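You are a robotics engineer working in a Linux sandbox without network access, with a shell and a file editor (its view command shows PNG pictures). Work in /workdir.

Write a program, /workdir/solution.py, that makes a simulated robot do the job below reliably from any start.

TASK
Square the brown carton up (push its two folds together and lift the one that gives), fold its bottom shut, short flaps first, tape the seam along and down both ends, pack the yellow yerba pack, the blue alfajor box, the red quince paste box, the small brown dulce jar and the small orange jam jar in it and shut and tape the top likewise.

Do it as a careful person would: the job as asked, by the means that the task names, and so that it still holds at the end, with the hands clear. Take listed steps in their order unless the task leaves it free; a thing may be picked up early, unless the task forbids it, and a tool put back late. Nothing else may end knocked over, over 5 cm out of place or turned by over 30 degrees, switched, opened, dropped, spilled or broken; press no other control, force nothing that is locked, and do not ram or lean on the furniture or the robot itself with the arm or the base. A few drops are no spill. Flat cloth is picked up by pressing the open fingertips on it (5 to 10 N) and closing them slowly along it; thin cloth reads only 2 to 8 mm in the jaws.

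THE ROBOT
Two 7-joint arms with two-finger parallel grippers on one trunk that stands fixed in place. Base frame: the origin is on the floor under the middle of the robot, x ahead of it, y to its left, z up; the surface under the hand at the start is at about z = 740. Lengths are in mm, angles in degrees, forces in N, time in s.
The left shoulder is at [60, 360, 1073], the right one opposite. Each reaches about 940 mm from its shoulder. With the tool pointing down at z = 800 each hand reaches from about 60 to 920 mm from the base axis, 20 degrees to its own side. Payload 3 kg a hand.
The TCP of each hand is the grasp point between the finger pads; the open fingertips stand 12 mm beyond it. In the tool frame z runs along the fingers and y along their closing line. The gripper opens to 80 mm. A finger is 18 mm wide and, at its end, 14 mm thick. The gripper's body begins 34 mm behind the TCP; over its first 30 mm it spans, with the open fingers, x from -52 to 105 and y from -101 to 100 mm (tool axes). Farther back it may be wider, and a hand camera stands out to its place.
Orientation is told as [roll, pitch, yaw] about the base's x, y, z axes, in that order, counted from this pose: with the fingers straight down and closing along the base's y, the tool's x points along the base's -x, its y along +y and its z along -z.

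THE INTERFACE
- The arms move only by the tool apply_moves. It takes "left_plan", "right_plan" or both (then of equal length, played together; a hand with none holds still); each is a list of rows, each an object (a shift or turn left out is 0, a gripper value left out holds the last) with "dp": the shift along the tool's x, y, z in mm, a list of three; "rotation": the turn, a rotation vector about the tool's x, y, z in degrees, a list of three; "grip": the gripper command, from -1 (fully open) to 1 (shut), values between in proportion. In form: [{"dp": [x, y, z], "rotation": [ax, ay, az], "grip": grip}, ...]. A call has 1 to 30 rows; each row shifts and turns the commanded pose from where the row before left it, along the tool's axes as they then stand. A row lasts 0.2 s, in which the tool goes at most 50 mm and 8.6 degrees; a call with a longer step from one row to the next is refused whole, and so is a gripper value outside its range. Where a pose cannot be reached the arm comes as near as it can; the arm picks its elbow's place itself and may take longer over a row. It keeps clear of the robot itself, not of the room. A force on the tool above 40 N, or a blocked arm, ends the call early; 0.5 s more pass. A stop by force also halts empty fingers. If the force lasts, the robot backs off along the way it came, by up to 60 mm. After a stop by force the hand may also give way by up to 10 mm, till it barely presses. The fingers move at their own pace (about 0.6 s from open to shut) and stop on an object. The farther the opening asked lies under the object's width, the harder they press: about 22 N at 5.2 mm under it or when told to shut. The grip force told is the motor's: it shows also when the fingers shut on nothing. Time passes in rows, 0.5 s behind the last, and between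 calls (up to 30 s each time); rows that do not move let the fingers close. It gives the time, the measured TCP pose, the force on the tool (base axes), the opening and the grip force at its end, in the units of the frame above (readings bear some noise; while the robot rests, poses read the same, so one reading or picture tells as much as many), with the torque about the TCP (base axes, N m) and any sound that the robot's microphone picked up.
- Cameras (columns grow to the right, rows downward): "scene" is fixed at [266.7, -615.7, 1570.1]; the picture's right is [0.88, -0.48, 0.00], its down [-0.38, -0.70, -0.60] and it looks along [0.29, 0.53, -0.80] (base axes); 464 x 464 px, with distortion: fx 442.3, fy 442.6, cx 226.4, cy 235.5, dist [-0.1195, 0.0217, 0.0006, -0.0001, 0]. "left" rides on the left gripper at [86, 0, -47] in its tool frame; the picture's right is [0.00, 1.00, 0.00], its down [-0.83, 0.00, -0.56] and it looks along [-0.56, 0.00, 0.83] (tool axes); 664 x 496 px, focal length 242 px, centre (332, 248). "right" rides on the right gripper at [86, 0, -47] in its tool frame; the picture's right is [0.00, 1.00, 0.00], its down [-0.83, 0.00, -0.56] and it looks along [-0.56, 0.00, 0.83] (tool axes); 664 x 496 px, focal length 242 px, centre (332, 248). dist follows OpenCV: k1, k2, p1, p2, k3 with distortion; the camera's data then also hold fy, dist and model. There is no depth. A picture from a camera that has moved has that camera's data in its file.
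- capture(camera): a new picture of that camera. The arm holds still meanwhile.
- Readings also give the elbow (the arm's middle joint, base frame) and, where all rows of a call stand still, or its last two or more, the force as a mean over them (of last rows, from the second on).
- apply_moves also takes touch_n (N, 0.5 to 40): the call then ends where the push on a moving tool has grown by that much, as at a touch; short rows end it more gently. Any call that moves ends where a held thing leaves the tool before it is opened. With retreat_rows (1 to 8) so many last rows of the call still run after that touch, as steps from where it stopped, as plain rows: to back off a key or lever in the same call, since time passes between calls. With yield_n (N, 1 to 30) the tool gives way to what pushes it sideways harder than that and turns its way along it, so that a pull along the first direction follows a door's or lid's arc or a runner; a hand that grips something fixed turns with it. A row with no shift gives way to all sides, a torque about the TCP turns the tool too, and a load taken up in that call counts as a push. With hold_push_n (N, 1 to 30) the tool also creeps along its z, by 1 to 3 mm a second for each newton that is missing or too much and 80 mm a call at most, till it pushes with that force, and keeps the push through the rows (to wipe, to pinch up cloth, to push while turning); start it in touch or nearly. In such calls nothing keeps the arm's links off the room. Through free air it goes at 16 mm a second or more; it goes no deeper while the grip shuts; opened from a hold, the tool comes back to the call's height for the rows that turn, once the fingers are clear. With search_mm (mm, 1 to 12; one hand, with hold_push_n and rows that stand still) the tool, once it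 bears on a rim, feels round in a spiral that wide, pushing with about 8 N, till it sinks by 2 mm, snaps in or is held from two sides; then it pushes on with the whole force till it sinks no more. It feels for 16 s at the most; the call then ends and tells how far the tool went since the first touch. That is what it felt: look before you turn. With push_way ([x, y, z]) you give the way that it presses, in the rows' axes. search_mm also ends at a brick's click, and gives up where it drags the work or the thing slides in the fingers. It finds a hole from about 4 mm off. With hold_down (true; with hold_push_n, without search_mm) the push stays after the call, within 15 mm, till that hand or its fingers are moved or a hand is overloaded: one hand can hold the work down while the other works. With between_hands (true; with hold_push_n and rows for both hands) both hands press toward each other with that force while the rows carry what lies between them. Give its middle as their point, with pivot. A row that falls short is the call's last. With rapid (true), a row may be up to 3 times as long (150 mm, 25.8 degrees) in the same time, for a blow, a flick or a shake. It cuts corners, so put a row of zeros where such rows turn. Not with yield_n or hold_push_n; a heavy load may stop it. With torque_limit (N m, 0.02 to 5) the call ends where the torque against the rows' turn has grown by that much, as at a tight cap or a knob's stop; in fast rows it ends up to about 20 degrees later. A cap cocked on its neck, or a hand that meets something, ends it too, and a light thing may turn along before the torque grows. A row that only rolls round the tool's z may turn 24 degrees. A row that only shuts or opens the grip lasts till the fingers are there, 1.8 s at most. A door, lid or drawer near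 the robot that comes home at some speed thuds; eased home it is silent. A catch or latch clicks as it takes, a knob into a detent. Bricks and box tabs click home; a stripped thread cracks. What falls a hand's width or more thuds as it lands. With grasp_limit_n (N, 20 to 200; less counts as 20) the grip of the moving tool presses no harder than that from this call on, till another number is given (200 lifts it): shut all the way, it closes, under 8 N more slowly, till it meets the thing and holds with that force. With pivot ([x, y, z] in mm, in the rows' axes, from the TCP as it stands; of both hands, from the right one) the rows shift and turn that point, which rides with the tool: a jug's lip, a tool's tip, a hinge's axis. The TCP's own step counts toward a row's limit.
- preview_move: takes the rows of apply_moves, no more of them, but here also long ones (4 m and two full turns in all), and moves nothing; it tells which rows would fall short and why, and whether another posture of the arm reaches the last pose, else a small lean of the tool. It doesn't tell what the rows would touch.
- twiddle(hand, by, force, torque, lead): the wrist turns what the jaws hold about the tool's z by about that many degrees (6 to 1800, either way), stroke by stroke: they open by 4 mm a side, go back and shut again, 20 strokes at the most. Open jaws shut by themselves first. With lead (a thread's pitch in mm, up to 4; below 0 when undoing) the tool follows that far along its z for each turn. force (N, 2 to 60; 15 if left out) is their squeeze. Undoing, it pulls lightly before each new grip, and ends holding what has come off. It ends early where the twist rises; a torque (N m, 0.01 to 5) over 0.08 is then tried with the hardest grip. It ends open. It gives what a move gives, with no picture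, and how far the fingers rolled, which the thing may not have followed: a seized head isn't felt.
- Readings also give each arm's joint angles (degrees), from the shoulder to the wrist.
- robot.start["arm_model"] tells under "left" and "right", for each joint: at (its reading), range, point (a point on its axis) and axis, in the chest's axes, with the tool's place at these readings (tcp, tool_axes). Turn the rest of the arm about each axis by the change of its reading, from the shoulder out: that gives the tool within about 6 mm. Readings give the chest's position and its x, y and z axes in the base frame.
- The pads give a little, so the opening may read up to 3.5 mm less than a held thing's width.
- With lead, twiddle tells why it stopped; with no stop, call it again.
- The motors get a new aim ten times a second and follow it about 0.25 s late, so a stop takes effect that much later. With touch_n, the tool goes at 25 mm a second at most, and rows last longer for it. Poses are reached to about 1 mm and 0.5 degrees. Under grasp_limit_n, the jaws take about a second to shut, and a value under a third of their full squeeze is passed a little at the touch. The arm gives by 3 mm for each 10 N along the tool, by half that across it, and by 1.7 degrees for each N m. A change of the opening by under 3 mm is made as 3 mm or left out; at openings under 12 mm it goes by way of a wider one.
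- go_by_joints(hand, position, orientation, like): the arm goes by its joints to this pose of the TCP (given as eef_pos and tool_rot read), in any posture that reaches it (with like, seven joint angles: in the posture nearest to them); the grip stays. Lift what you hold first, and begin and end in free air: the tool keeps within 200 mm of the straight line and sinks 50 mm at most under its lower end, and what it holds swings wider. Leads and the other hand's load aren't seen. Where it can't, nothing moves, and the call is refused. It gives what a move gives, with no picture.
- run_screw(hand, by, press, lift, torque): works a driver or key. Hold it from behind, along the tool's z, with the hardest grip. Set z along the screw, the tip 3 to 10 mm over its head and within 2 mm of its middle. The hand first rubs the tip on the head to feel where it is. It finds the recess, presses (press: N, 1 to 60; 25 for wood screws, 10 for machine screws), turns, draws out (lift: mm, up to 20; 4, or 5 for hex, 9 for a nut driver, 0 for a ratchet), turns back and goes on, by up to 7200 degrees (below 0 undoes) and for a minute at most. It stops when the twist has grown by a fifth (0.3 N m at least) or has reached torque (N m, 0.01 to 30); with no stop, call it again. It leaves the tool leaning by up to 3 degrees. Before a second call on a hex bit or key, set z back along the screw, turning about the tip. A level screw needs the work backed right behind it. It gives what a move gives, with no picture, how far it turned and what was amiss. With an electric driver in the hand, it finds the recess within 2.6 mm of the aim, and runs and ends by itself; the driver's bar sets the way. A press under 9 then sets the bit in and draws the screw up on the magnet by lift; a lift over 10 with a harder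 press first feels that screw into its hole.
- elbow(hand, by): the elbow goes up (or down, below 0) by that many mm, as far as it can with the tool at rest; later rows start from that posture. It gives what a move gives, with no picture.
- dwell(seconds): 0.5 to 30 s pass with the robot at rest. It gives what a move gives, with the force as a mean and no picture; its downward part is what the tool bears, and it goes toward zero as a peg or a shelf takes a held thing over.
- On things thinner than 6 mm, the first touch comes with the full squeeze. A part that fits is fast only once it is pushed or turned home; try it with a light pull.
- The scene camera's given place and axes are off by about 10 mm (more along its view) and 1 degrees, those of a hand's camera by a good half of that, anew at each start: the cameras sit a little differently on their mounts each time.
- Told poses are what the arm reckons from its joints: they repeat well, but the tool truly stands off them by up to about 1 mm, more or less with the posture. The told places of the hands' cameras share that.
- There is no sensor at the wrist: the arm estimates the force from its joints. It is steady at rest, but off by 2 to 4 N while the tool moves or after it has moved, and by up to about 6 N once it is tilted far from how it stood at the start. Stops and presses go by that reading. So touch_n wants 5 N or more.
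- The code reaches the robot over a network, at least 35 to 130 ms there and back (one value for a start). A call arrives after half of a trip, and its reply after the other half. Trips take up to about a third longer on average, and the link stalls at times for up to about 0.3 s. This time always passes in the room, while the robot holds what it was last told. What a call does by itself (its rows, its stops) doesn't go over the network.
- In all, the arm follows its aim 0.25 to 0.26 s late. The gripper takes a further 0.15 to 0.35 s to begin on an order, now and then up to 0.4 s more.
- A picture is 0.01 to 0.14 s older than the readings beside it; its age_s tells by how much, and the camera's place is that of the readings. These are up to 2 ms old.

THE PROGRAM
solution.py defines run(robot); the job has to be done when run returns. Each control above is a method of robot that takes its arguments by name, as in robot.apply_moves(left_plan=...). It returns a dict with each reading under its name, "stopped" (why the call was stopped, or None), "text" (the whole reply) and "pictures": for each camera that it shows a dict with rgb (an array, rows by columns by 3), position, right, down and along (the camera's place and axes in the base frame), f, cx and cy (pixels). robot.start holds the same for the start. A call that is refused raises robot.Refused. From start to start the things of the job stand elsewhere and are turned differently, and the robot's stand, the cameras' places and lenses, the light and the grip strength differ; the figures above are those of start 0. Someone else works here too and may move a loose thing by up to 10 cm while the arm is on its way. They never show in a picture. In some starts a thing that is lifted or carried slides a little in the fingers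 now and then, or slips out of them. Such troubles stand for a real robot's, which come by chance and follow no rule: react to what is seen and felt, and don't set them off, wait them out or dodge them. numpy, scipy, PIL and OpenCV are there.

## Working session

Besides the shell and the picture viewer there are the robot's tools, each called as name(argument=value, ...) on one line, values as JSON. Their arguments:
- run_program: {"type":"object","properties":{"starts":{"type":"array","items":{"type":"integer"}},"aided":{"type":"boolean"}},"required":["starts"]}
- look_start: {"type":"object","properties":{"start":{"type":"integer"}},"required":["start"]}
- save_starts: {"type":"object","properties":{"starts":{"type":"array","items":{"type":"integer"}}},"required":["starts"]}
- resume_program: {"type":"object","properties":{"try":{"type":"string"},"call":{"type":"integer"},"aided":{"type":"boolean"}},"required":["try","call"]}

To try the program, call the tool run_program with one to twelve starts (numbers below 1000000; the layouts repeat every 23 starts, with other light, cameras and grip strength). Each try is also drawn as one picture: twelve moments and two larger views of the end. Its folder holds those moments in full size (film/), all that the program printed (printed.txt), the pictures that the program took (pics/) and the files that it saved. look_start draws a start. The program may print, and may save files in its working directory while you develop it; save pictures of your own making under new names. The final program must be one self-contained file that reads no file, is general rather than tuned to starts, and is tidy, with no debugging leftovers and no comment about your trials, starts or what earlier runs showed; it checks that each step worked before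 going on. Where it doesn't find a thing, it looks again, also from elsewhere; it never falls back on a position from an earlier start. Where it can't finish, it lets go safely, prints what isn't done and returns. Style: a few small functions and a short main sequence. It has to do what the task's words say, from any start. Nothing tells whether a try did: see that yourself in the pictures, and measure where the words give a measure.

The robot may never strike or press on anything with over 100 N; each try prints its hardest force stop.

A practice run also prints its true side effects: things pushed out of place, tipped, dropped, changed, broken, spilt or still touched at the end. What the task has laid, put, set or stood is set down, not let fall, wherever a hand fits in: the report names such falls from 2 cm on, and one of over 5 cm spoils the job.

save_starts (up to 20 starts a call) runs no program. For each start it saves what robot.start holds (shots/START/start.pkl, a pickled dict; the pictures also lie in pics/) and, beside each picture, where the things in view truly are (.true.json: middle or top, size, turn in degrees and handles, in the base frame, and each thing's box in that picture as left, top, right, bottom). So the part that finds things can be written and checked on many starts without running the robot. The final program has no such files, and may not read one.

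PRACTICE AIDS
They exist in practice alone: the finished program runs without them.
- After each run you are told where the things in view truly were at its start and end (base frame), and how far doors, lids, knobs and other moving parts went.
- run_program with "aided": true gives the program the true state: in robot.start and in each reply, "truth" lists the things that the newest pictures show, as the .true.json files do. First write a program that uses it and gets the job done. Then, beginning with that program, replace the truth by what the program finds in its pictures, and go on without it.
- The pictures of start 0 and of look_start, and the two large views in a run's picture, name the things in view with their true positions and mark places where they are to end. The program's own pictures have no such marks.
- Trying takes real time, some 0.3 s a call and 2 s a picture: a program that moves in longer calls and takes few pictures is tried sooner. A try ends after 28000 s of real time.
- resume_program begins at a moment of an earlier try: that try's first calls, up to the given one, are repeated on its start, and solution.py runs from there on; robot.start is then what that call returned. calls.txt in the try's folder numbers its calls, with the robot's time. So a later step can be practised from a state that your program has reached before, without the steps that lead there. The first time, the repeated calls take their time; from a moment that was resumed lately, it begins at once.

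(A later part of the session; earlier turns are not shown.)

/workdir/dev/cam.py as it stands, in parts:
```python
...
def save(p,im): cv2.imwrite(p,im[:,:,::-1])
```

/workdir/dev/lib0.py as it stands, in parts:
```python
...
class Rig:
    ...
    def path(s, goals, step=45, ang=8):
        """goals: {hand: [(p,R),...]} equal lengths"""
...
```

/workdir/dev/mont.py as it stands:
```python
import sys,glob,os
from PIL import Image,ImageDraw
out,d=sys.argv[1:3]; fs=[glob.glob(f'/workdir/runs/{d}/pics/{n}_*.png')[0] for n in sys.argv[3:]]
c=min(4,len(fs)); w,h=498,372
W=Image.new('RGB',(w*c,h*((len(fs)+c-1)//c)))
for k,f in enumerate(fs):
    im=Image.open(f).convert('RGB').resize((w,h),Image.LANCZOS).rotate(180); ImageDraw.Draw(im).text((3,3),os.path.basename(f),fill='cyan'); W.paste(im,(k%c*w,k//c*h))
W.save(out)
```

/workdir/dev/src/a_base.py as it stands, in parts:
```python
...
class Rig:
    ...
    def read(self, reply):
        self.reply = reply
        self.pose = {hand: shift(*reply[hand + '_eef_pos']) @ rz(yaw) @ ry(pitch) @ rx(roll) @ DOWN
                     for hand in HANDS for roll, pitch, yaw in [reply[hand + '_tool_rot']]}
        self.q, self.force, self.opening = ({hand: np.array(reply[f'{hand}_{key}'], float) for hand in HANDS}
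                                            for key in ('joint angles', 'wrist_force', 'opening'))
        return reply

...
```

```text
truly, at the start (base frame, mm): brown carton middle [587.0, -199.0, 742.0], turned -96.0 degrees; yellow yerba pack middle [553.0, 86.0, 775.0], turned -77.0 degrees; brown carton inside top [542.0, -195.0, 823.0], turned -96.0 degrees; blue alfajor box middle [643.0, 107.0, 771.0], turned -77.0 degrees; red quince paste box middle [421.0, 57.0, 767.0], turned -77.0 degrees; small brown dulce jar middle [468.0, 120.0, 779.0], turned -77.0 degrees; small orange jam jar middle [491.0, 19.0, 779.0], turned -77.0 degrees; green parts tray middle [540.0, 83.0, 746.0], turned -77.0 degrees; brown carton back wall middle [570.0, -358.0, 751.0], turned to 178.0 degrees (shut 90.0, open 0.0); brown carton back bottom flap middle [480.0, -349.0, 751.0], turned to 0.0 degrees (shut 90.0, open 0.0); brown carton front bottom flap middle [496.0, -190.0, 742.0], turned to 0.0 degrees (shut 90.0, open 0.0); brown carton left wall middle [591.0, -159.0, 748.0], turned to 2.0 degrees (shut 90.0, open 0.0); brown carton left bottom flap middle [504.0, -151.0, 748.0], turned to 0.0 degrees (shut 90.0, open 0.0); brown carton right wall middle [566.0, -398.0, 745.0], turned to 2.0 degrees (shut 90.0, open 0.0); brown carton back top flap middle [661.0, -368.0, 751.0], turned to 0.0 degrees (shut 90.0, open 0.0); brown carton front top flap middle [677.0, -209.0, 742.0], turned to 0.0 degrees (shut 90.0, open 0.0)
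truly, at the end (base frame, mm): brown carton middle [519.0, -148.0, 792.0], turned 28.0 degrees; brown carton right top flap middle [633.0, -183.0, 839.0], turned to 89.7 degrees (shut 90.0, open 0.0); brown carton left top flap middle [487.0, -256.0, 839.0], turned to 89.7 degrees (shut 90.0, open 0.0); brown carton front top flap middle [538.0, -184.0, 843.0], turned to 90.0 degrees (shut 90.0, open 0.0); brown carton back top flap middle [582.0, -254.0, 843.0], turned to 90.0 degrees (shut 90.0, open 0.0); brown carton right wall middle [668.0, -163.0, 792.0], turned to 87.6 degrees (shut 90.0, open 0.0); brown carton left wall middle [452.0, -276.0, 792.0], turned to 87.6 degrees (shut 90.0, open 0.0); brown carton back wall middle [601.0, -290.0, 792.0], turned to 92.4 degrees (shut 90.0, open 0.0); green parts tray middle [540.0, 83.0, 746.0], turned -77.0 degrees; red tape gun middle [554.0, -629.0, 769.0], turned 20.0 degrees; carton leaflet middle [874.0, -200.0, 873.0], turned -90.0 degrees
truly, parts that move: brown carton back wall turns from 90 (shut) to 0 (open) degrees: 178 at the start, 46.1 to 178 on the way, 92.4 at the end; brown carton back bottom flap turns from 90 (shut) to 0 (open) degrees: 0 at the start, 0 to 90.3 on the way, 90 at the end; brown carton front bottom flap turns from 90 (shut) to 0 (open) degrees: 0 at the start, -0.1 to 90.3 on the way, 90 at the end; brown carton left wall turns from 90 (shut) to 0 (open) degrees: 2 at the start, 2 to 133.9 on the way, 87.6 at the end; brown carton left bottom flap turns from 90 (shut) to 0 (open) degrees: 0 at the start, 0 to 165 on the way, 89.7 at the end; brown carton right wall turns from 90 (shut) to 0 (open) degrees: 2 at the start, 2 to 133.9 on the way, 87.6 at the end; brown carton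 back top flap turns from 90 (shut) to 0 (open) degrees: 0 at the start, -66.7 to 90 on the way, 90 at the end; brown carton front top flap turns from 90 (shut) to 0 (open) degrees: 0 at the start, -63.9 to 90.1 on the way, 90 at the end
The carton is packed and taped.

start 4017: the program ran to its end; ended at 1131 s after 717 calls; force stops 0; side effects: none; picture: runs/111_start4017/film.png
truly, at the start (base frame, mm): brown carton middle [577.0, -167.0, 742.0], turned -92.0 degrees; yellow yerba pack middle [550.0, 122.0, 775.0], turned 83.0 degrees; brown carton inside top [532.0, -165.0, 823.0], turned -92.0 degrees; blue alfajor box middle [459.0, 133.0, 771.0], turned 83.0 degrees; red quince paste box middle [684.0, 106.0, 767.0], turned 83.0 degrees; small brown dulce jar middle [618.0, 61.0, 779.0], turned 83.0 degrees; small orange jam jar middle [631.0, 165.0, 779.0], turned 83.0 degrees; green parts tray middle [563.0, 120.0, 746.0], turned 83.0 degrees; brown carton back wall middle [572.0, -327.0, 751.0], turned to 178.0 degrees (shut 90.0, open 0.0); brown carton back bottom flap middle [481.0, -324.0, 751.0], turned to 0.0 degrees (shut 90.0, open 0.0); brown carton back top flap middle [663.0, -329.0, 751.0], turned to 0.0 degrees (shut 90.0, open 0.0); brown carton left wall middle [578.0, -127.0, 748.0], turned to 2.0 degrees (shut 90.0, open 0.0); brown carton front bottom flap middle [485.0, -164.0, 742.0], turned to 0.0 degrees (shut 90.0, open 0.0); brown carton front top flap middle [668.0, -169.0, 742.0], turned to 0.0 degrees (shut 90.0, open 0.0); brown carton left bottom flap middle [490.0, -124.0, 748.0], turned to 0.0 degrees (shut 90.0, open 0.0); brown carton left top flap middle [665.0, -129.0, 748.0], turned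 to 0.0 degrees (shut 90.0, open 0.0)
truly, at the end (base frame, mm): brown carton middle [483.0, -92.0, 792.0], turned 34.0 degrees; brown carton right top flap middle [600.0, -114.0, 839.0], turned to 89.8 degrees (shut 90.0, open 0.0); brown carton left top flap middle [463.0, -202.0, 839.0], turned to 89.8 degrees (shut 90.0, open 0.0); brown carton front top flap middle [506.0, -126.0, 843.0], turned to 90.1 degrees (shut 90.0, open 0.0); brown carton back top flap middle [557.0, -191.0, 843.0], turned to 90.1 degrees (shut 90.0, open 0.0); brown carton right wall middle [633.0, -91.0, 792.0], turned to 87.6 degrees (shut 90.0, open 0.0); brown carton left wall middle [430.0, -226.0, 792.0], turned to 87.6 degrees (shut 90.0, open 0.0); green parts tray middle [563.0, 120.0, 746.0], turned 83.0 degrees; brown carton back wall middle [580.0, -224.0, 792.0], turned to 92.4 degrees (shut 90.0, open 0.0); red tape gun middle [540.0, -604.0, 769.0], turned -16.0 degrees
truly, parts that move: brown carton back wall turns from 90 (shut) to 0 (open) degrees: 178 at the start, 45.7 to 178 on the way, 92.4 at the end; brown carton back bottom flap turns from 90 (shut) to 0 (open) degrees: 0 at the start, 0 to 90.2 on the way, 90 at the end; brown carton back top flap turns from 90 (shut) to 0 (open) degrees: 0 at the start, -66.6 to 90.1 on the way, 90.1 at the end; brown carton left wall turns from 90 (shut) to 0 (open) degrees: 2 at the start, 2 to 134.3 on the way, 87.6 at the end; brown carton front bottom flap turns from 90 (shut) to 0 (open) degrees: 0 at the start, 0 to 90.3 on the way, 90 at the end; brown carton front top flap turns from 90 (shut) to 0 (open) degrees: 0 at the start, -65.3 to 90.1 on the way, 90.1 at the end; brown carton left bottom flap turns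 from 90 (shut) to 0 (open) degrees: 0 at the start, 0 to 164.4 on the way, 89.7 at the end; brown carton left top flap turns from 90 (shut) to 0 (open) degrees: 0 at the start, -2.1 to 99.2 on the way, 89.8 at the end
Trying to pack the alfajor box: stopped (left hand): the held thing left the tool; the commanded pose is now the measured one.
The carton is packed and taped.

start 4018: the program ran to its end; ended at 1148 s after 722 calls; force stops 0; side effects: none; picture: runs/111_start4018/film.png
truly, at the start (base frame, mm): brown carton middle [663.0, -274.0, 742.0], turned -64.0 degrees; yellow yerba pack middle [664.0, 43.0, 775.0], turned 180.0 degrees; brown carton inside top [623.0, -293.0, 823.0], turned -64.0 degrees; blue alfajor box middle [664.0, -49.0, 771.0], turned 180.0 degrees; red quince paste box middle [664.0, 178.0, 767.0], turned 180.0 degrees; small brown dulce jar middle [716.0, 118.0, 779.0], turned 180.0 degrees; small orange jam jar middle [612.0, 118.0, 779.0], turned 180.0 degrees; brown carton left bottom flap middle [567.0, -276.0, 748.0], turned to 0.0 degrees (shut 90.0, open 0.0); brown carton front bottom flap middle [581.0, -314.0, 742.0], turned to 0.0 degrees (shut 90.0, open 0.0); brown carton left wall middle [646.0, -238.0, 748.0], turned to 2.0 degrees (shut 90.0, open 0.0); green parts tray middle [664.0, 56.0, 746.0], turned 180.0 degrees; brown carton back bottom flap middle [651.0, -458.0, 751.0], turned to 0.0 degrees (shut 90.0, open 0.0); brown carton back wall middle [733.0, -418.0, 751.0], turned to 178.0 degrees (shut 90.0, open 0.0); brown carton left top flap middle [724.0, -200.0, 748.0], turned to 0.0 degrees (shut 90.0, open 0.0); brown carton front top flap middle [745.0, -234.0, 742.0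], turned to 0.0 degrees (shut 90.0, open 0.0); brown carton back top flap middle [815.0, -378.0, 751.0], turned to 0.0 degrees (shut 90.0, open 0.0)
truly, at the end (base frame, mm): brown carton middle [505.0, -171.0, 792.0], turned 28.0 degrees; brown carton right top flap middle [618.0, -206.0, 839.0], turned to 89.7 degrees (shut 90.0, open 0.0); brown carton left top flap middle [473.0, -279.0, 839.0], turned to 89.7 degrees (shut 90.0, open 0.0); brown carton front top flap middle [524.0, -207.0, 843.0], turned to 90.0 degrees (shut 90.0, open 0.0); brown carton back top flap middle [567.0, -277.0, 843.0], turned to 90.0 degrees (shut 90.0, open 0.0); brown carton left wall middle [438.0, -299.0, 792.0], turned to 87.7 degrees (shut 90.0, open 0.0); brown carton right wall middle [653.0, -185.0, 792.0], turned to 87.7 degrees (shut 90.0, open 0.0); brown carton back wall middle [586.0, -313.0, 792.0], turned to 92.3 degrees (shut 90.0, open 0.0); green parts tray middle [664.0, 56.0, 746.0], turned 180.0 degrees; red tape gun middle [676.0, -644.0, 769.0], turned 9.0 degrees
truly, parts that move: brown carton left bottom flap turns from 90 (shut) to 0 (open) degrees: 0 at the start, 0 to 165 on the way, 89.7 at the end; brown carton front bottom flap turns from 90 (shut) to 0 (open) degrees: 0 at the start, -0.2 to 90.3 on the way, 90 at the end; brown carton left wall turns from 90 (shut) to 0 (open) degrees: 2 at the start, 2 to 134.1 on the way, 87.7 at the end; brown carton back bottom flap turns from 90 (shut) to 0 (open) degrees: 0 at the start, 0 to 90.2 on the way, 90 at the end; brown carton back wall turns from 90 (shut) to 0 (open) degrees: 178 at the start, 45.9 to 178 on the way, 92.3 at the end; brown carton left top flap turns from 90 (shut) to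 0 (open) degrees: 0 at the start, -0.9 to 100.7 on the way, 89.7 at the end; brown carton front top flap turns from 90 (shut) to 0 (open) degrees: 0 at the start, -65.1 to 90.1 on the way, 90 at the end; brown carton back top flap turns from 90 (shut) to 0 (open) degrees: 0 at the start, -66.2 to 90 on the way, 90 at the end
Trying to pack the yerba pack: stopped in row 7 (left hand): the held thing left the tool; the commanded pose is now the measured one.
The carton is packed and taped.

start 4019: the program ran to its end; ended at 1548 s after 1178 calls; force stops 1, the hardest at 58 N; side effects: parcel jam broken; parcel jam was dropped, not set down; small orange jam jar was let fall 6079 cm into its place; picture: runs/111_start4019/film.png
truly, at the start (base frame, mm): brown carton middle [474.0, -175.0, 742.0], turned -94.0 degrees; yellow yerba pack middle [486.0, 148.0, 775.0], turned 109.0 degrees; brown carton inside top [429.0, -172.0, 823.0], turned -94.0 degrees; blue alfajor box middle [399.0, 118.0, 771.0], turned 109.0 degrees; red quince paste box middle [614.0, 192.0, 767.0], turned 109.0 degrees; small brown dulce jar middle [574.0, 123.0, 779.0], turned 109.0 degrees; small orange jam jar middle [540.0, 221.0, 779.0], turned 109.0 degrees; carton leaflet middle [724.0, -236.0, 873.0], turned -89.0 degrees; brown carton front top flap middle [565.0, -181.0, 742.0], turned to 0.0 degrees (shut 90.0, open 0.0); brown carton left top flap middle [564.0, -141.0, 748.0], turned to 0.0 degrees (shut 90.0, open 0.0); brown carton back top flap middle [555.0, -341.0, 751.0], turned to 0.0 degrees (shut 90.0, open 0.0); brown carton left wall middle [476.0, -135.0, 748.0], turned to 2.0 degrees (shut 90.0, open 0.0); brown carton back wall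 middle [463.0, -335.0, 751.0], turned to 178.0 degrees (shut 90.0, open 0.0); green parts tray middle [499.0, 152.0, 746.0], turned 109.0 degrees; brown carton left bottom flap middle [389.0, -129.0, 748.0], turned to 0.0 degrees (shut 90.0, open 0.0); brown carton front bottom flap middle [383.0, -169.0, 742.0], turned to 0.0 degrees (shut 90.0, open 0.0)
truly, at the end (base frame, mm): brown carton middle [385.0, -89.0, 792.0], turned 49.0 degrees; yellow yerba pack middle [386.0, -200.0, 777.0], turned -35.0 degrees; brown carton inside top [446.0, -143.0, 748.0], turned 49.0 degrees; blue alfajor box middle [491.0, -60.0, 773.0], turned -35.0 degrees; red quince paste box middle [435.0, -171.0, 768.0], turned -38.0 degrees; small brown dulce jar middle [468.0, -138.0, 777.0], turned -112.0 degrees; small orange jam jar middle [8971.0, -10515.0, -60016.0], turned 146.0 degrees; brown carton left top flap middle [368.0, -233.0, 880.0], turned to -1.0 degrees (shut 90.0, open 0.0); brown carton back top flap middle [528.0, -206.0, 878.0], turned to -31.1 degrees (shut 90.0, open 0.0); brown carton right top flap middle [529.0, -48.0, 880.0], turned to -1.2 degrees (shut 90.0, open 0.0); brown carton front top flap middle [369.0, -76.0, 878.0], turned to -30.7 degrees (shut 90.0, open 0.0); brown carton left wall middle [369.0, -233.0, 792.0], turned to 87.6 degrees (shut 90.0, open 0.0); brown carton back wall middle [512.0, -192.0, 792.0], turned to 92.4 degrees (shut 90.0, open 0.0); green parts tray middle [499.0, 152.0, 746.0], turned 109.0 degrees; brown carton right wall middle [529.0, -49.0, 792.0], turned to 87.6 degrees (shut 90.0, open 0.0); brown carton left bottom flap middle [394.0, -201.0, 745.0], turned to 89.8 degrees (shut 90.0, open 0.0)
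truly, parts that move: brown carton front top flap turns from 90 (shut) to 0 (open) degrees: 0 at the start, -66 to 1.7 on the way, -30.7 at the end; brown carton left top flap turns from 90 (shut) to 0 (open) degrees: 0 at the start, -1 to 0 on the way, -1 at the end; brown carton back top flap turns from 90 (shut) to 0 (open) degrees: 0 at the start, -66.4 to 0.9 on the way, -31.1 at the end; brown carton left wall turns from 90 (shut) to 0 (open) degrees: 2 at the start, 2 to 134.1 on the way, 87.6 at the end; brown carton back wall turns from 90 (shut) to 0 (open) degrees: 178 at the start, 45.9 to 178 on the way, 92.4 at the end; brown carton left bottom flap turns from 90 (shut) to 0 (open) degrees: 0 at the start, 0 to 165.4 on the way, 89.8 at the end; brown carton front bottom flap turns from 90 (shut) to 0 (open) degrees: 0 at the start, -0.1 to 90.3 on the way, 90.1 at the end; brown carton back bottom flap turns from 90 (shut) to 0 (open) degrees: 0 at the start, 0 to 90.2 on the way, 90.1 at the end
Trying to pack the jam jar: stopped in row 7 (left hand): the held thing left the tool; the commanded pose is now the measured one.
Trying to pack the jam jar: the jam jar is not to be found.
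Trying to pack the jam jar: stopped (left hand): the force on the tool passed its limit at 58 N (the readings are from after the stop); the commanded pose is now the measured one.
Trying to pack the jam jar: the jam jar is not to be found.
Trying to pack the jam jar: the jam jar is not to be found.
Trying to pack the jam jar: a place is out of reach.
Trying to pack the jam jar: a place is out of reach.
Not done: pack the jam jar, shut the top, tape the top

start 4020: the program ran to its end; ended at 1120 s after 665 calls; force stops 0; side effects: none; picture: runs/111_start4020/film.png
truly, at the start (base frame, mm): brown carton middle [564.0, -245.0, 742.0], turned -81.0 degrees; yellow yerba pack middle [733.0, 24.0, 775.0], turned 90.0 degrees; brown carton inside top [519.0, -252.0, 823.0], turned -81.0 degrees; blue alfajor box middle [641.0, 24.0, 771.0], turned 90.0 degrees; red quince paste box middle [868.0, 23.0, 767.0], turned 90.0 degrees; small brown dulce jar middle [808.0, -28.0, 779.0], turned 90.0 degrees; small orange jam jar middle [808.0, 76.0, 779.0], turned 90.0 degrees; brown carton front bottom flap middle [473.0, -259.0, 742.0], turned to 0.0 degrees (shut 90.0, open 0.0); brown carton back bottom flap middle [498.0, -417.0, 751.0], turned to 0.0 degrees (shut 90.0, open 0.0); brown carton left bottom flap middle [471.0, -219.0, 748.0], turned to 0.0 degrees (shut 90.0, open 0.0); brown carton back wall middle [588.0, -403.0, 751.0], turned to 178.0 degrees (shut 90.0, open 0.0); brown carton left wall middle [557.0, -205.0, 748.0], turned to 2.0 degrees (shut 90.0, open 0.0); green parts tray middle [746.0, 24.0, 746.0], turned 90.0 degrees; brown carton front top flap middle [654.0, -231.0, 742.0], turned to 0.0 degrees (shut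 90.0, open 0.0); brown carton left top flap middle [644.0, -192.0, 748.0], turned to 0.0 degrees (shut 90.0, open 0.0); brown carton back top flap middle [678.0, -389.0, 751.0], turned to 0.0 degrees (shut 90.0, open 0.0)
truly, at the end (base frame, mm): brown carton middle [492.0, -174.0, 792.0], turned 29.0 degrees; brown carton right top flap middle [606.0, -206.0, 839.0], turned to 89.7 degrees (shut 90.0, open 0.0); brown carton left top flap middle [463.0, -282.0, 839.0], turned to 89.7 degrees (shut 90.0, open 0.0); brown carton front top flap middle [512.0, -210.0, 843.0], turned to 90.0 degrees (shut 90.0, open 0.0); brown carton back top flap middle [557.0, -278.0, 843.0], turned to 89.9 degrees (shut 90.0, open 0.0); brown carton right wall middle [641.0, -185.0, 792.0], turned to 87.6 degrees (shut 90.0, open 0.0); brown carton left wall middle [428.0, -303.0, 792.0], turned to 87.6 degrees (shut 90.0, open 0.0); brown carton back wall middle [577.0, -314.0, 792.0], turned to 92.4 degrees (shut 90.0, open 0.0); green parts tray middle [747.0, 23.0, 746.0], turned 90.0 degrees; red tape gun middle [577.0, -720.0, 769.0], turned -1.0 degrees
truly, parts that move: brown carton front bottom flap turns from 90 (shut) to 0 (open) degrees: 0 at the start, -0.1 to 90.3 on the way, 90 at the end; brown carton back bottom flap turns from 90 (shut) to 0 (open) degrees: 0 at the start, 0 to 90.3 on the way, 90 at the end; brown carton left bottom flap turns from 90 (shut) to 0 (open) degrees: 0 at the start, 0 to 165.1 on the way, 89.7 at the end; brown carton back wall turns from 90 (shut) to 0 (open) degrees: 178 at the start, 45.5 to 178 on the way, 92.4 at the end; brown carton left wall turns from 90 (shut) to 0 (open) degrees: 2 at the start, 2 to 134.5 on the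 way, 87.6 at the end; brown carton front top flap turns from 90 (shut) to 0 (open) degrees: 0 at the start, -64.7 to 90.1 on the way, 90 at the end; brown carton left top flap turns from 90 (shut) to 0 (open) degrees: 0 at the start, 0 to 100.1 on the way, 89.7 at the end; brown carton back top flap turns from 90 (shut) to 0 (open) degrees: 0 at the start, -66.7 to 89.9 on the way, 89.9 at the end
The carton is packed and taped.

start 4021: the program ran to its end; ended at 1015 s after 625 calls; force stops 0; side effects: none; picture: runs/111_start4021/film.png
truly, at the start (base frame, mm): brown carton middle [651.0, -203.0, 742.0], turned -90.0 degrees; yellow yerba pack middle [669.0, 169.0, 775.0], turned 13.0 degrees; brown carton inside top [606.0, -203.0, 823.0], turned -90.0 degrees; blue alfajor box middle [648.0, 258.0, 771.0], turned 13.0 degrees; red quince paste box middle [700.0, 37.0, 767.0], turned 13.0 degrees; small brown dulce jar middle [636.0, 83.0, 779.0], turned 13.0 degrees; small orange jam jar middle [737.0, 108.0, 779.0], turned 13.0 degrees; brown carton left bottom flap middle [563.0, -163.0, 748.0], turned to 0.0 degrees (shut 90.0, open 0.0); brown carton front bottom flap middle [560.0, -204.0, 742.0], turned to 0.0 degrees (shut 90.0, open 0.0); brown carton back bottom flap middle [561.0, -363.0, 751.0], turned to 0.0 degrees (shut 90.0, open 0.0); brown carton left wall middle [651.0, -163.0, 748.0], turned to 2.0 degrees (shut 90.0, open 0.0); brown carton back wall middle [652.0, -363.0, 751.0], turned to 178.0 degrees (shut 90.0, open 0.0); brown carton left top flap middle [738.0, -162.0, 748.0], turned to 0.0 degrees (shut 90.0, open 0.0); brown carton front top flap middle [742.0, -202.0, 742.0], turned to 0.0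 degrees (shut 90.0, open 0.0); green parts tray middle [672.0, 156.0, 746.0], turned 13.0 degrees; brown carton back top flap middle [744.0, -362.0, 751.0], turned to 0.0 degrees (shut 90.0, open 0.0)
truly, at the end (base frame, mm): brown carton middle [510.0, -112.0, 792.0], turned 31.0 degrees; brown carton left top flap middle [484.0, -221.0, 839.0], turned to 90.0 degrees (shut 90.0, open 0.0); brown carton right top flap middle [625.0, -141.0, 839.0], turned to 90.0 degrees (shut 90.0, open 0.0); brown carton back top flap middle [578.0, -214.0, 843.0], turned to 90.1 degrees (shut 90.0, open 0.0); brown carton front top flap middle [531.0, -147.0, 843.0], turned to 90.3 degrees (shut 90.0, open 0.0); brown carton left wall middle [449.0, -243.0, 792.0], turned to 87.6 degrees (shut 90.0, open 0.0); brown carton right wall middle [659.0, -119.0, 792.0], turned to 87.6 degrees (shut 90.0, open 0.0); brown carton back wall middle [599.0, -249.0, 792.0], turned to 92.4 degrees (shut 90.0, open 0.0); green parts tray middle [672.0, 156.0, 746.0], turned 13.0 degrees; red tape gun middle [635.0, -582.0, 769.0], turned 1.0 degrees
truly, parts that move: brown carton left bottom flap turns from 90 (shut) to 0 (open) degrees: 0 at the start, 0 to 164.6 on the way, 89.7 at the end; brown carton front bottom flap turns from 90 (shut) to 0 (open) degrees: 0 at the start, 0 to 90.3 on the way, 90 at the end; brown carton back bottom flap turns from 90 (shut) to 0 (open) degrees: 0 at the start, 0 to 90.2 on the way, 90 at the end; brown carton left wall turns from 90 (shut) to 0 (open) degrees: 2 at the start, 2 to 134.1 on the way, 87.6 at the end; brown carton back wall turns from 90 (shut) to 0 (open) degrees: 178 at the start, 45.9 to 178 on the way, 92.4 at the end;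 brown carton left top flap turns from 90 (shut) to 0 (open) degrees: 0 at the start, 0 to 98.8 on the way, 90 at the end; brown carton front top flap turns from 90 (shut) to 0 (open) degrees: 0 at the start, -64.9 to 90.3 on the way, 90.3 at the end; brown carton back top flap turns from 90 (shut) to 0 (open) degrees: 0 at the start, -66.4 to 90.1 on the way, 90.1 at the end
The carton is packed and taped.

start 4022: the program ran to its end; ended at 1081 s after 632 calls; force stops 0; side effects: none; picture: runs/111_start4022/film.png
truly, at the start (base frame, mm): brown carton middle [617.0, -158.0, 742.0], turned -88.0 degrees; yellow yerba pack middle [669.0, 172.0, 775.0], turned 56.0 degrees; brown carton inside top [572.0, -160.0, 823.0], turned -88.0 degrees; blue alfajor box middle [592.0, 224.0, 771.0], turned 56.0 degrees; red quince paste box middle [780.0, 97.0, 767.0], turned 56.0 degrees; small brown dulce jar middle [702.0, 87.0, 779.0], turned 56.0 degrees; small orange jam jar middle [760.0, 173.0, 779.0], turned 56.0 degrees; green parts tray middle [679.0, 165.0, 746.0], turned 56.0 degrees; brown carton back bottom flap middle [532.0, -322.0, 751.0], turned to 0.0 degrees (shut 90.0, open 0.0); brown carton front bottom flap middle [525.0, -162.0, 742.0], turned to 0.0 degrees (shut 90.0, open 0.0); brown carton back wall middle [623.0, -318.0, 751.0], turned to 178.0 degrees (shut 90.0, open 0.0); brown carton left bottom flap middle [527.0, -122.0, 748.0], turned to 0.0 degrees (shut 90.0, open 0.0); brown carton left wall middle [615.0, -118.0, 748.0], turned to 2.0 degrees (shut 90.0, open 0.0); brown carton back top flap middle [715.0, -314.0, 751.0], turned to 0.0 degrees (shut 90.0, open 0.0); brown carton front top flap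 middle [708.0, -154.0, 742.0], turned to 0.0 degrees (shut 90.0, open 0.0); red tape gun middle [604.0, -537.0, 769.0], turned 13.0 degrees
truly, at the end (base frame, mm): brown carton middle [484.0, -77.0, 792.0], turned 35.0 degrees; brown carton right top flap middle [602.0, -96.0, 839.0], turned to 89.8 degrees (shut 90.0, open 0.0); brown carton left top flap middle [467.0, -187.0, 839.0], turned to 89.8 degrees (shut 90.0, open 0.0); brown carton front top flap middle [508.0, -110.0, 843.0], turned to 90.1 degrees (shut 90.0, open 0.0); brown carton back top flap middle [561.0, -173.0, 843.0], turned to 90.0 degrees (shut 90.0, open 0.0); brown carton right wall middle [634.0, -71.0, 792.0], turned to 87.6 degrees (shut 90.0, open 0.0); brown carton left wall middle [435.0, -212.0, 792.0], turned to 87.6 degrees (shut 90.0, open 0.0); brown carton back wall middle [584.0, -206.0, 792.0], turned to 92.4 degrees (shut 90.0, open 0.0); green parts tray middle [679.0, 165.0, 746.0], turned 56.0 degrees; red tape gun middle [603.0, -539.0, 769.0], turned 15.0 degrees
truly, parts that move: brown carton back bottom flap turns from 90 (shut) to 0 (open) degrees: 0 at the start, 0 to 90.1 on the way, 90 at the end; brown carton front bottom flap turns from 90 (shut) to 0 (open) degrees: 0 at the start, -0.2 to 90.2 on the way, 90 at the end; brown carton back wall turns from 90 (shut) to 0 (open) degrees: 178 at the start, 45.6 to 178 on the way, 92.4 at the end; brown carton left bottom flap turns from 90 (shut) to 0 (open) degrees: 0 at the start, 0 to 164.8 on the way, 89.7 at the end; brown carton left wall turns from 90 (shut) to 0 (open) degrees: 2 at the start, 2 to 134.4 on the way, 87.6 at the end; brown carton back top flap turns from 90 (shut) to 0 (open)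 degrees: 0 at the start, -66.9 to 90 on the way, 90 at the end; brown carton front top flap turns from 90 (shut) to 0 (open) degrees: 0 at the start, -65.7 to 90.1 on the way, 90.1 at the end; brown carton right bottom flap turns from 90 (shut) to 0 (open) degrees: -0 at the start, -0 to 165.4 on the way, 89.7 at the end
The carton is packed and taped.

start 4023: the program ran to its end; ended at 1236 s after 708 calls; force stops 0; side effects: none; picture: runs/111_start4023/film.png
truly, at the start (base frame, mm): brown carton middle [669.0, -41.0, 742.0], turned -96.0 degrees; yellow yerba pack middle [826.0, 294.0, 775.0], turned 8.0 degrees; brown carton inside top [625.0, -37.0, 823.0], turned -96.0 degrees; blue alfajor box middle [813.0, 385.0, 771.0], turned 8.0 degrees; red quince paste box middle [846.0, 160.0, 767.0], turned 8.0 degrees; small brown dulce jar middle [786.0, 212.0, 779.0], turned 8.0 degrees; small orange jam jar middle [888.0, 227.0, 779.0], turned 8.0 degrees; brown carton back bottom flap middle [563.0, -191.0, 751.0], turned to 0.0 degrees (shut 90.0, open 0.0); brown carton back wall middle [654.0, -200.0, 751.0], turned to 178.0 degrees (shut 90.0, open 0.0); brown carton front bottom flap middle [578.0, -32.0, 742.0], turned to 0.0 degrees (shut 90.0, open 0.0); brown carton back top flap middle [745.0, -209.0, 751.0], turned to 0.0 degrees (shut 90.0, open 0.0); brown carton left bottom flap middle [586.0, 7.0, 748.0], turned to 0.0 degrees (shut 90.0, open 0.0); brown carton left wall middle [673.0, -1.0, 748.0], turned to 2.0 degrees (shut 90.0, open 0.0); brown carton front top flap middle [760.0, -50.0, 742.0], turned to 0.0 degrees (shut 90.0, open 0.0); brown carton left top flap middle [760.0, -9.0, 748.0], turned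 to 0.0 degrees (shut 90.0, open 0.0)
truly, at the end (base frame, mm): brown carton middle [556.0, -97.0, 792.0], turned 26.0 degrees; brown carton right top flap middle [669.0, -134.0, 839.0], turned to 89.9 degrees (shut 90.0, open 0.0); brown carton left top flap middle [522.0, -203.0, 839.0], turned to 89.9 degrees (shut 90.0, open 0.0); brown carton front top flap middle [574.0, -133.0, 843.0], turned to 90.2 degrees (shut 90.0, open 0.0); brown carton back top flap middle [616.0, -204.0, 843.0], turned to 90.1 degrees (shut 90.0, open 0.0); brown carton right wall middle [704.0, -115.0, 792.0], turned to 87.6 degrees (shut 90.0, open 0.0); brown carton left wall middle [486.0, -223.0, 792.0], turned to 87.6 degrees (shut 90.0, open 0.0); brown carton back wall middle [634.0, -240.0, 792.0], turned to 92.4 degrees (shut 90.0, open 0.0); red tape gun middle [717.0, -454.0, 769.0], turned -21.0 degrees; green parts tray middle [828.0, 281.0, 746.0], turned 8.0 degrees
truly, parts that move: brown carton back bottom flap turns from 90 (shut) to 0 (open) degrees: 0 at the start, 0 to 90.2 on the way, 90 at the end; brown carton back wall turns from 90 (shut) to 0 (open) degrees: 178 at the start, 45.8 to 178 on the way, 92.4 at the end; brown carton front bottom flap turns from 90 (shut) to 0 (open) degrees: 0 at the start, -0.1 to 90.3 on the way, 90 at the end; brown carton back top flap turns from 90 (shut) to 0 (open) degrees: 0 at the start, -66.2 to 90.1 on the way, 90.1 at the end; brown carton left bottom flap turns from 90 (shut) to 0 (open) degrees: 0 at the start, 0 to 164.3 on the way, 89.7 at the end; brown carton left wall turns from 90 (shut) to 0 (open) degrees: 2 at the start, 2 to 134.2 on the way, 87.6 at the end; brown carton front top flap turns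 from 90 (shut) to 0 (open) degrees: 0 at the start, -64.2 to 90.2 on the way, 90.2 at the end; brown carton left top flap turns from 90 (shut) to 0 (open) degrees: 0 at the start, -1.6 to 99.5 on the way, 89.9 at the end
Trying to pack the jam jar: stopped in row 22 (left hand): the force on the tool changed by as much as was asked; the commanded pose now lies on the row's line, as far along as the tool got.
The carton is packed and taped.
```

```bash
cd /workdir/runs && mv 111_start4019 x111_start4019 && python3 /workdir/dev/vf.py /tmp/v2.png '111_*'; mv x111_start4019 111_start4019; python3 - <<'EOF'
import glob,os
d='/workdir/runs/111_start4019'
P=sorted((int(os.path.basename(f).split('_')[0]),f.split('_')[-1][0]) for f in glob.glob(d+'/pics/*.png') if 'scene' not in f); P=[p for p in P if p[0]>0]
L=open(d+'/calls.txt').read().splitlines(); C=[i for i,l in enumerate(L) if 'capture' in l]
print(' '.join(f'{n}{h}@{c+1}' for (n,h),c in zip(P,C) if c>440))
EOF
ls 111_start4019/film
```

```text
509l@459 510r@460 517l@467 535l@484 536r@485 545l@494 563l@511 564r@512 574l@522 594l@541 595r@542 605l@552 606r@553 615l@562 616r@563 625l@571 626r@572 635l@581 636r@582 643l@589 644r@590 649l@595 650r@596 656l@602 664l@609 669l@614 675l@620 676r@621 685l@630 686r@631 694l@639 695r@640 704l@649 705r@650 713l@657 714r@658 719l@663 720r@664 737l@681 738r@682 748l@692 749r@693 758l@702 759r@703 768l@711 769r@712 778l@721 779r@722 786l@729 787r@730 792l@735 793r@736 816l@758 817r@759 827l@769 828r@770 837l@779 838r@780 846l@788 847r@789 856l@798 857r@799 865l@806 866r@807 871l@812 872r@813 878l@819 885l@826 890l@831 896l@837 897r@838 906l@847 907r@848 915l@856 916r@857 926l@866 927r@867 934l@874 935r@875 940l@880 941r@881 958l@898 959r@899 969l@909 970r@910 980l@919 981r@920 989l@928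 990r@929 999l@938 1000r@939 1007l@946 1008r@947 1013l@952 1014r@953 1022l@961 1032l@971 1037l@976 1043l@981 1044r@982 1053l@991 1054r@992 1062l@1000 1063r@1001 1072l@1010 1073r@1011 1080l@1018 1081r@1019 1086l@1024 1087r@1025 1104l@1042 1105r@1043 1116l@1053 1117r@1054 1126l@1063 1127r@1064 1135l@1072 1136r@1073 1145l@1082 1146r@1083 1153l@1090 1154r@1091 1159l@1096 1160r@1097 1179l@1115 1180r@1116 1190l@1126 1191r@1127 1200l@1136 1201r@1137 1209l@1145 1210r@1146 1219l@1155 1220r@1156 1227l@1163 1228r@1164 1233l@1169 1234r@1170
00_0s.png
01_44s.png
02_91s.png
03_151s.png
04_238s.png
05_372s.png
06_517s.png
07_708s.png
08_875s.png
09_1078s.png
10_1260s.png
11_1548s.png
```

View /tmp/v2.png

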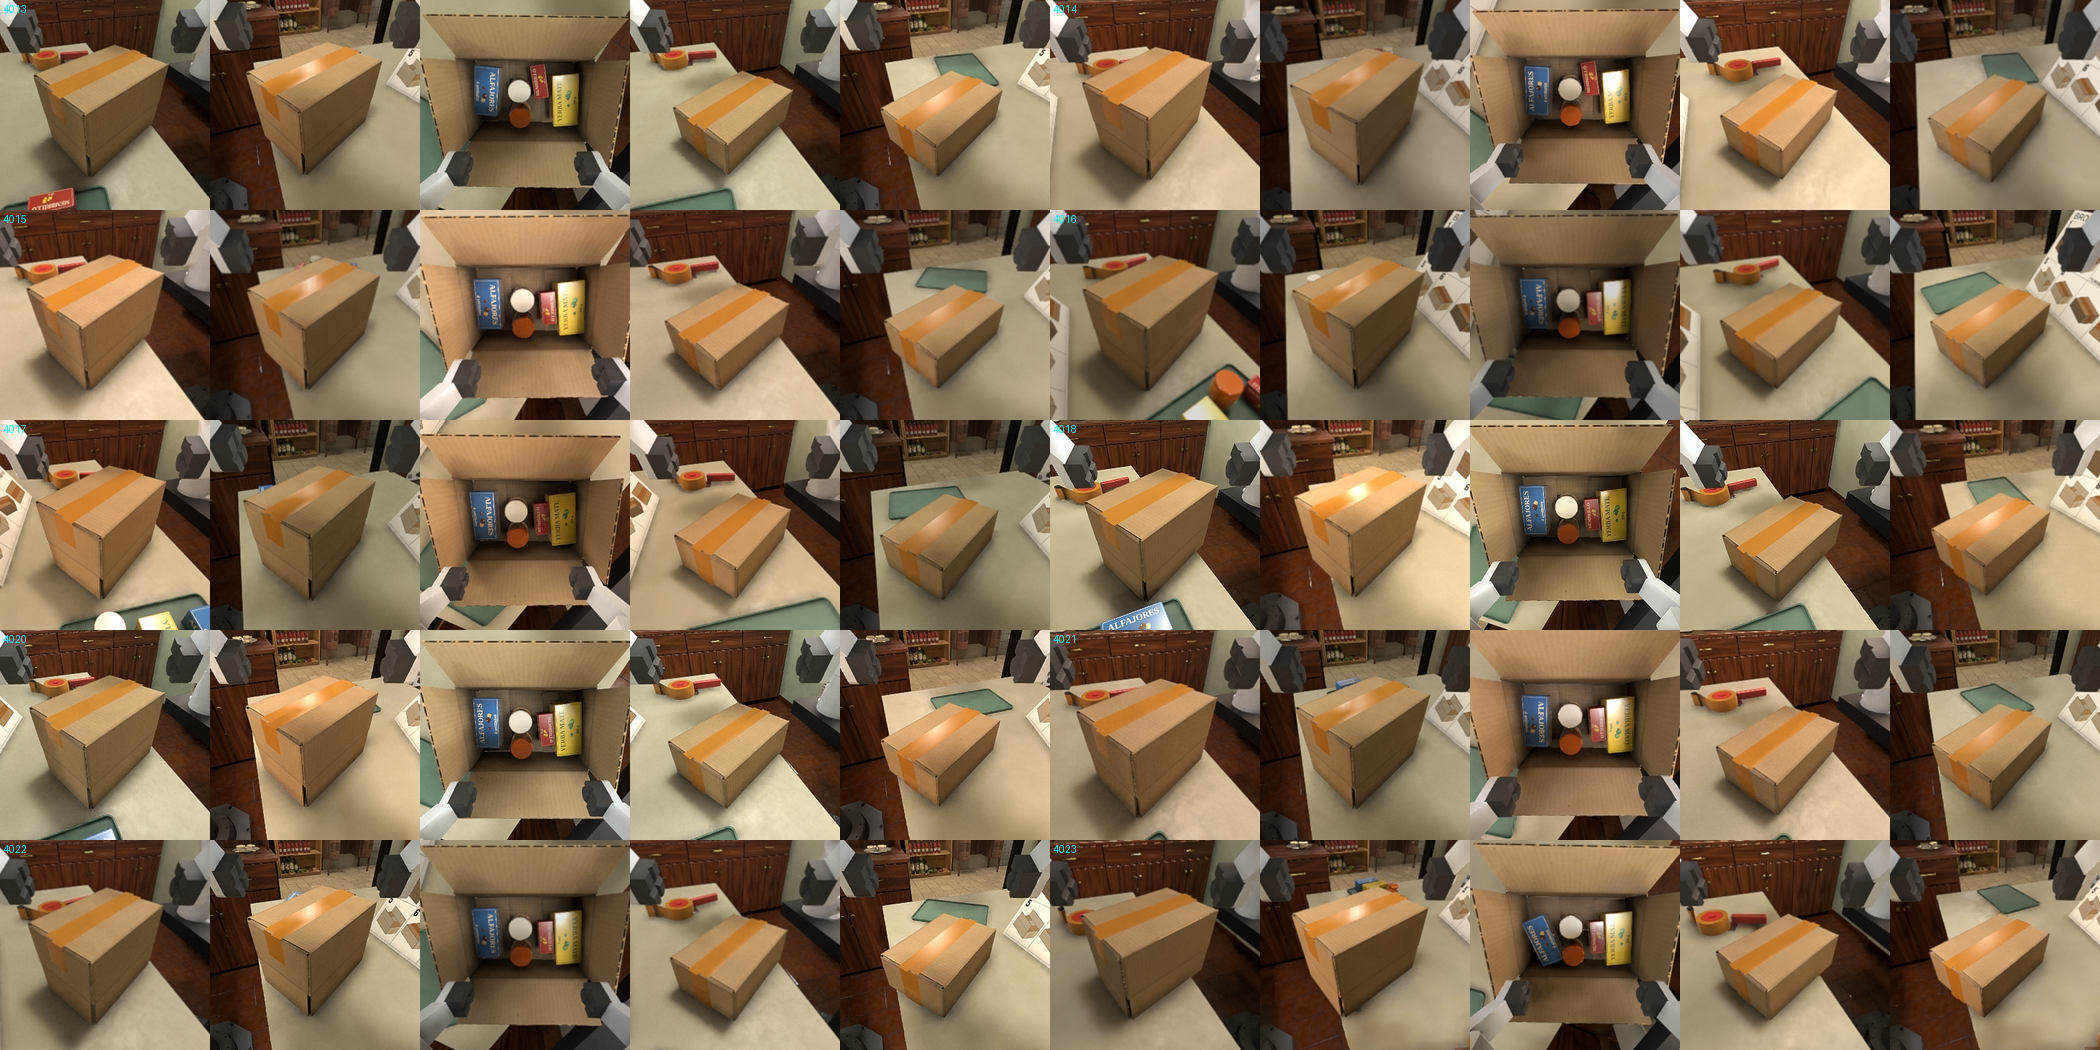

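```bash
cd /workdir/runs && python3 /workdir/dev/mont.py /tmp/m.png 111_start4019 574 594 605 615 625 635 649 656 664 669 816 878 && sed -n '520,545p' 111_start4019/calls.txt | tr '\n' '|'; echo; sed -n '735,760p' 111_start4019/calls.txt | tr '\n' '|'
```

```text
520 822.2 s go_by_joints|521 823.0 s apply_moves|522 823.1 s capture|523 826.9 s apply_moves|524 828.5 s apply_moves|525 830.2 s apply_moves|526 831.7 s dwell|527 832.9 s apply_moves|528 834.1 s apply_moves|529 835.0 s apply_moves|530 835.8 s apply_moves|531 836.7 s apply_moves|532 838.9 s apply_moves|533 839.7 s apply_moves|534 841.0 s apply_moves|535 842.5 s go_by_joints|536 843.9 s go_by_joints|537 845.4 s go_by_joints|538 846.8 s go_by_joints|539 847.7 s go_by_joints|540 848.4 s apply_moves|541 848.5 s capture|542 848.5 s capture|543 850.3 s go_by_joints|544 851.7 s go_by_joints|545 853.1 s go_by_joints|
735 1056.6 s capture|736 1056.7 s capture|737 1058.9 s apply_moves|738 1060.5 s go_by_joints|739 1061.9 s go_by_joints|740 1063.2 s go_by_joints|741 1064.8 s dwell|742 1065.8 s apply_moves|743 1066.9 s apply_moves|744 1067.7 s apply_moves|745 1068.6 s apply_moves|746 1070.2 s apply_moves|747 1070.9 s apply_moves|748 1071.7 s apply_moves|749 1073.2 s go_by_joints|750 1074.7 s go_by_joints|751 1076.2 s go_by_joints|752 1077.7 s go_by_joints|753 1079.1 s go_by_joints|754 1080.5 s go_by_joints|755 1081.8 s go_by_joints|756 1083.2 s go_by_joints|757 1084.0 s apply_moves|758 1084.0 s capture|759 1084.1 s capture|760 1086.1 s go_by_joints|
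```

View /tmp/m.png

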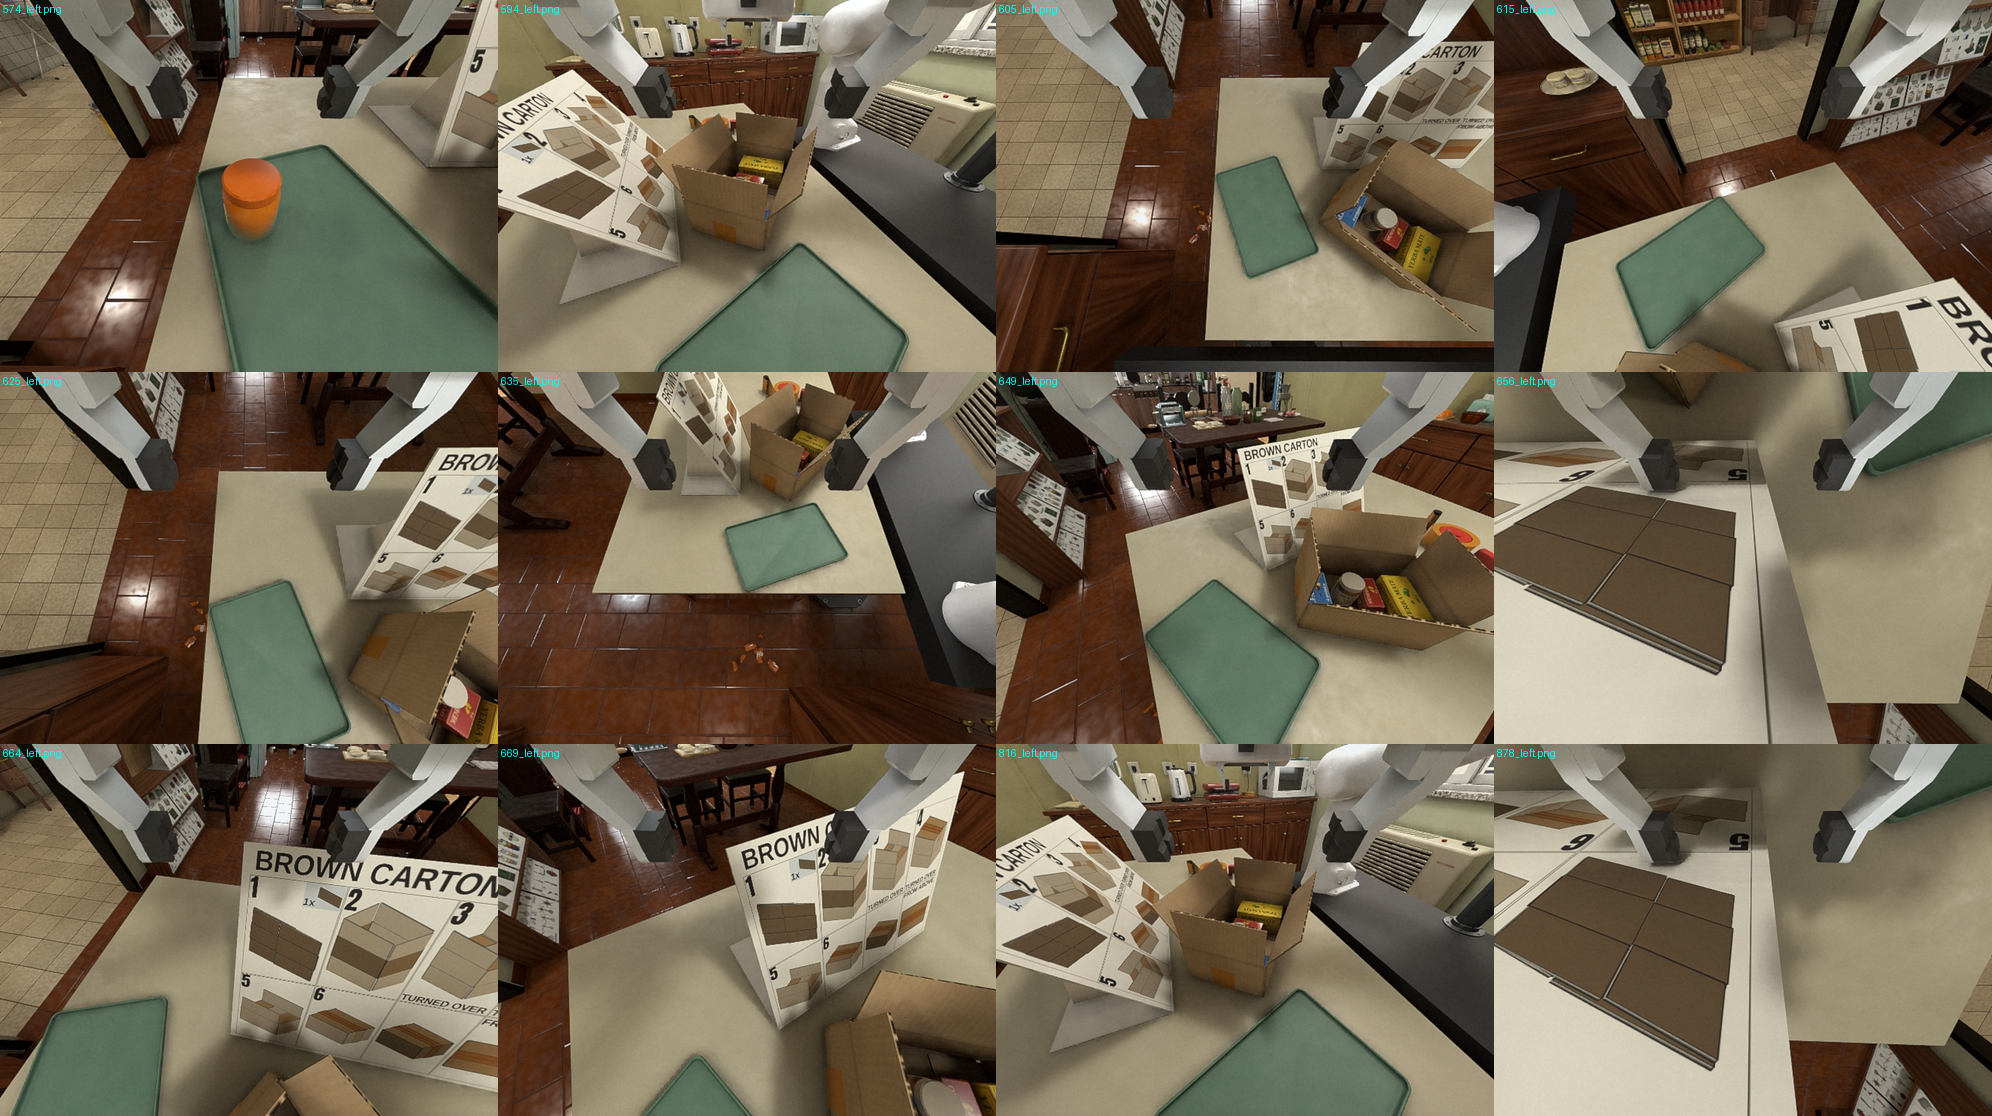

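```bash
cd /workdir/runs && python3 - <<'EOF'
import glob,os
from PIL import Image,ImageDraw
rows=[]
for d in ('110_start4001','111_start4023','111_start4022'):
    P=sorted((int(os.path.basename(f).split('_')[0]),f.split('_')[-1][0],f) for f in glob.glob(d+'/pics/*.png') if 'scene' not in f); P=[p for p in P if p[0]>0]
    L=open(d+'/calls.txt').read().splitlines(); C=[i for i,l in enumerate(L) if 'capture' in l]
    pairs=[i for i in range(len(P)-1) if P[i][1]=='l' and P[i+1][1]=='r' and C[i+1]==C[i]+1]
    inp=set(pairs)|{i+1 for i in pairs}; sl=[i for i in range(len(P)) if i not in inp and P[i][1]=='l']
    after=sorted({min(j for j in pairs if j>i) for i in sl}); print(d,[P[i][0] for i in after])
    rows.append([P[i][2] for i in after])
S=300; W=Image.new('RGB',(S*6,S*3))
for r,fs in enumerate(rows):
    for c,f in enumerate(fs[:6]):
        im=Image.open(f).convert('RGB').crop((212,120,452,360)).resize((S,S),Image.LANCZOS); ImageDraw.Draw(im).text((3,3),f[9:13]+' '+os.path.basename(f),fill='cyan'); W.paste(im,(c*S,r*S))
W.save('/tmp/m.png')
EOF
```

```text
110_start4001 [443, 497, 524, 555, 586]
111_start4023 [437, 469, 494, 528, 577, 660]
111_start4022 [442, 485, 525, 555, 586]
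```

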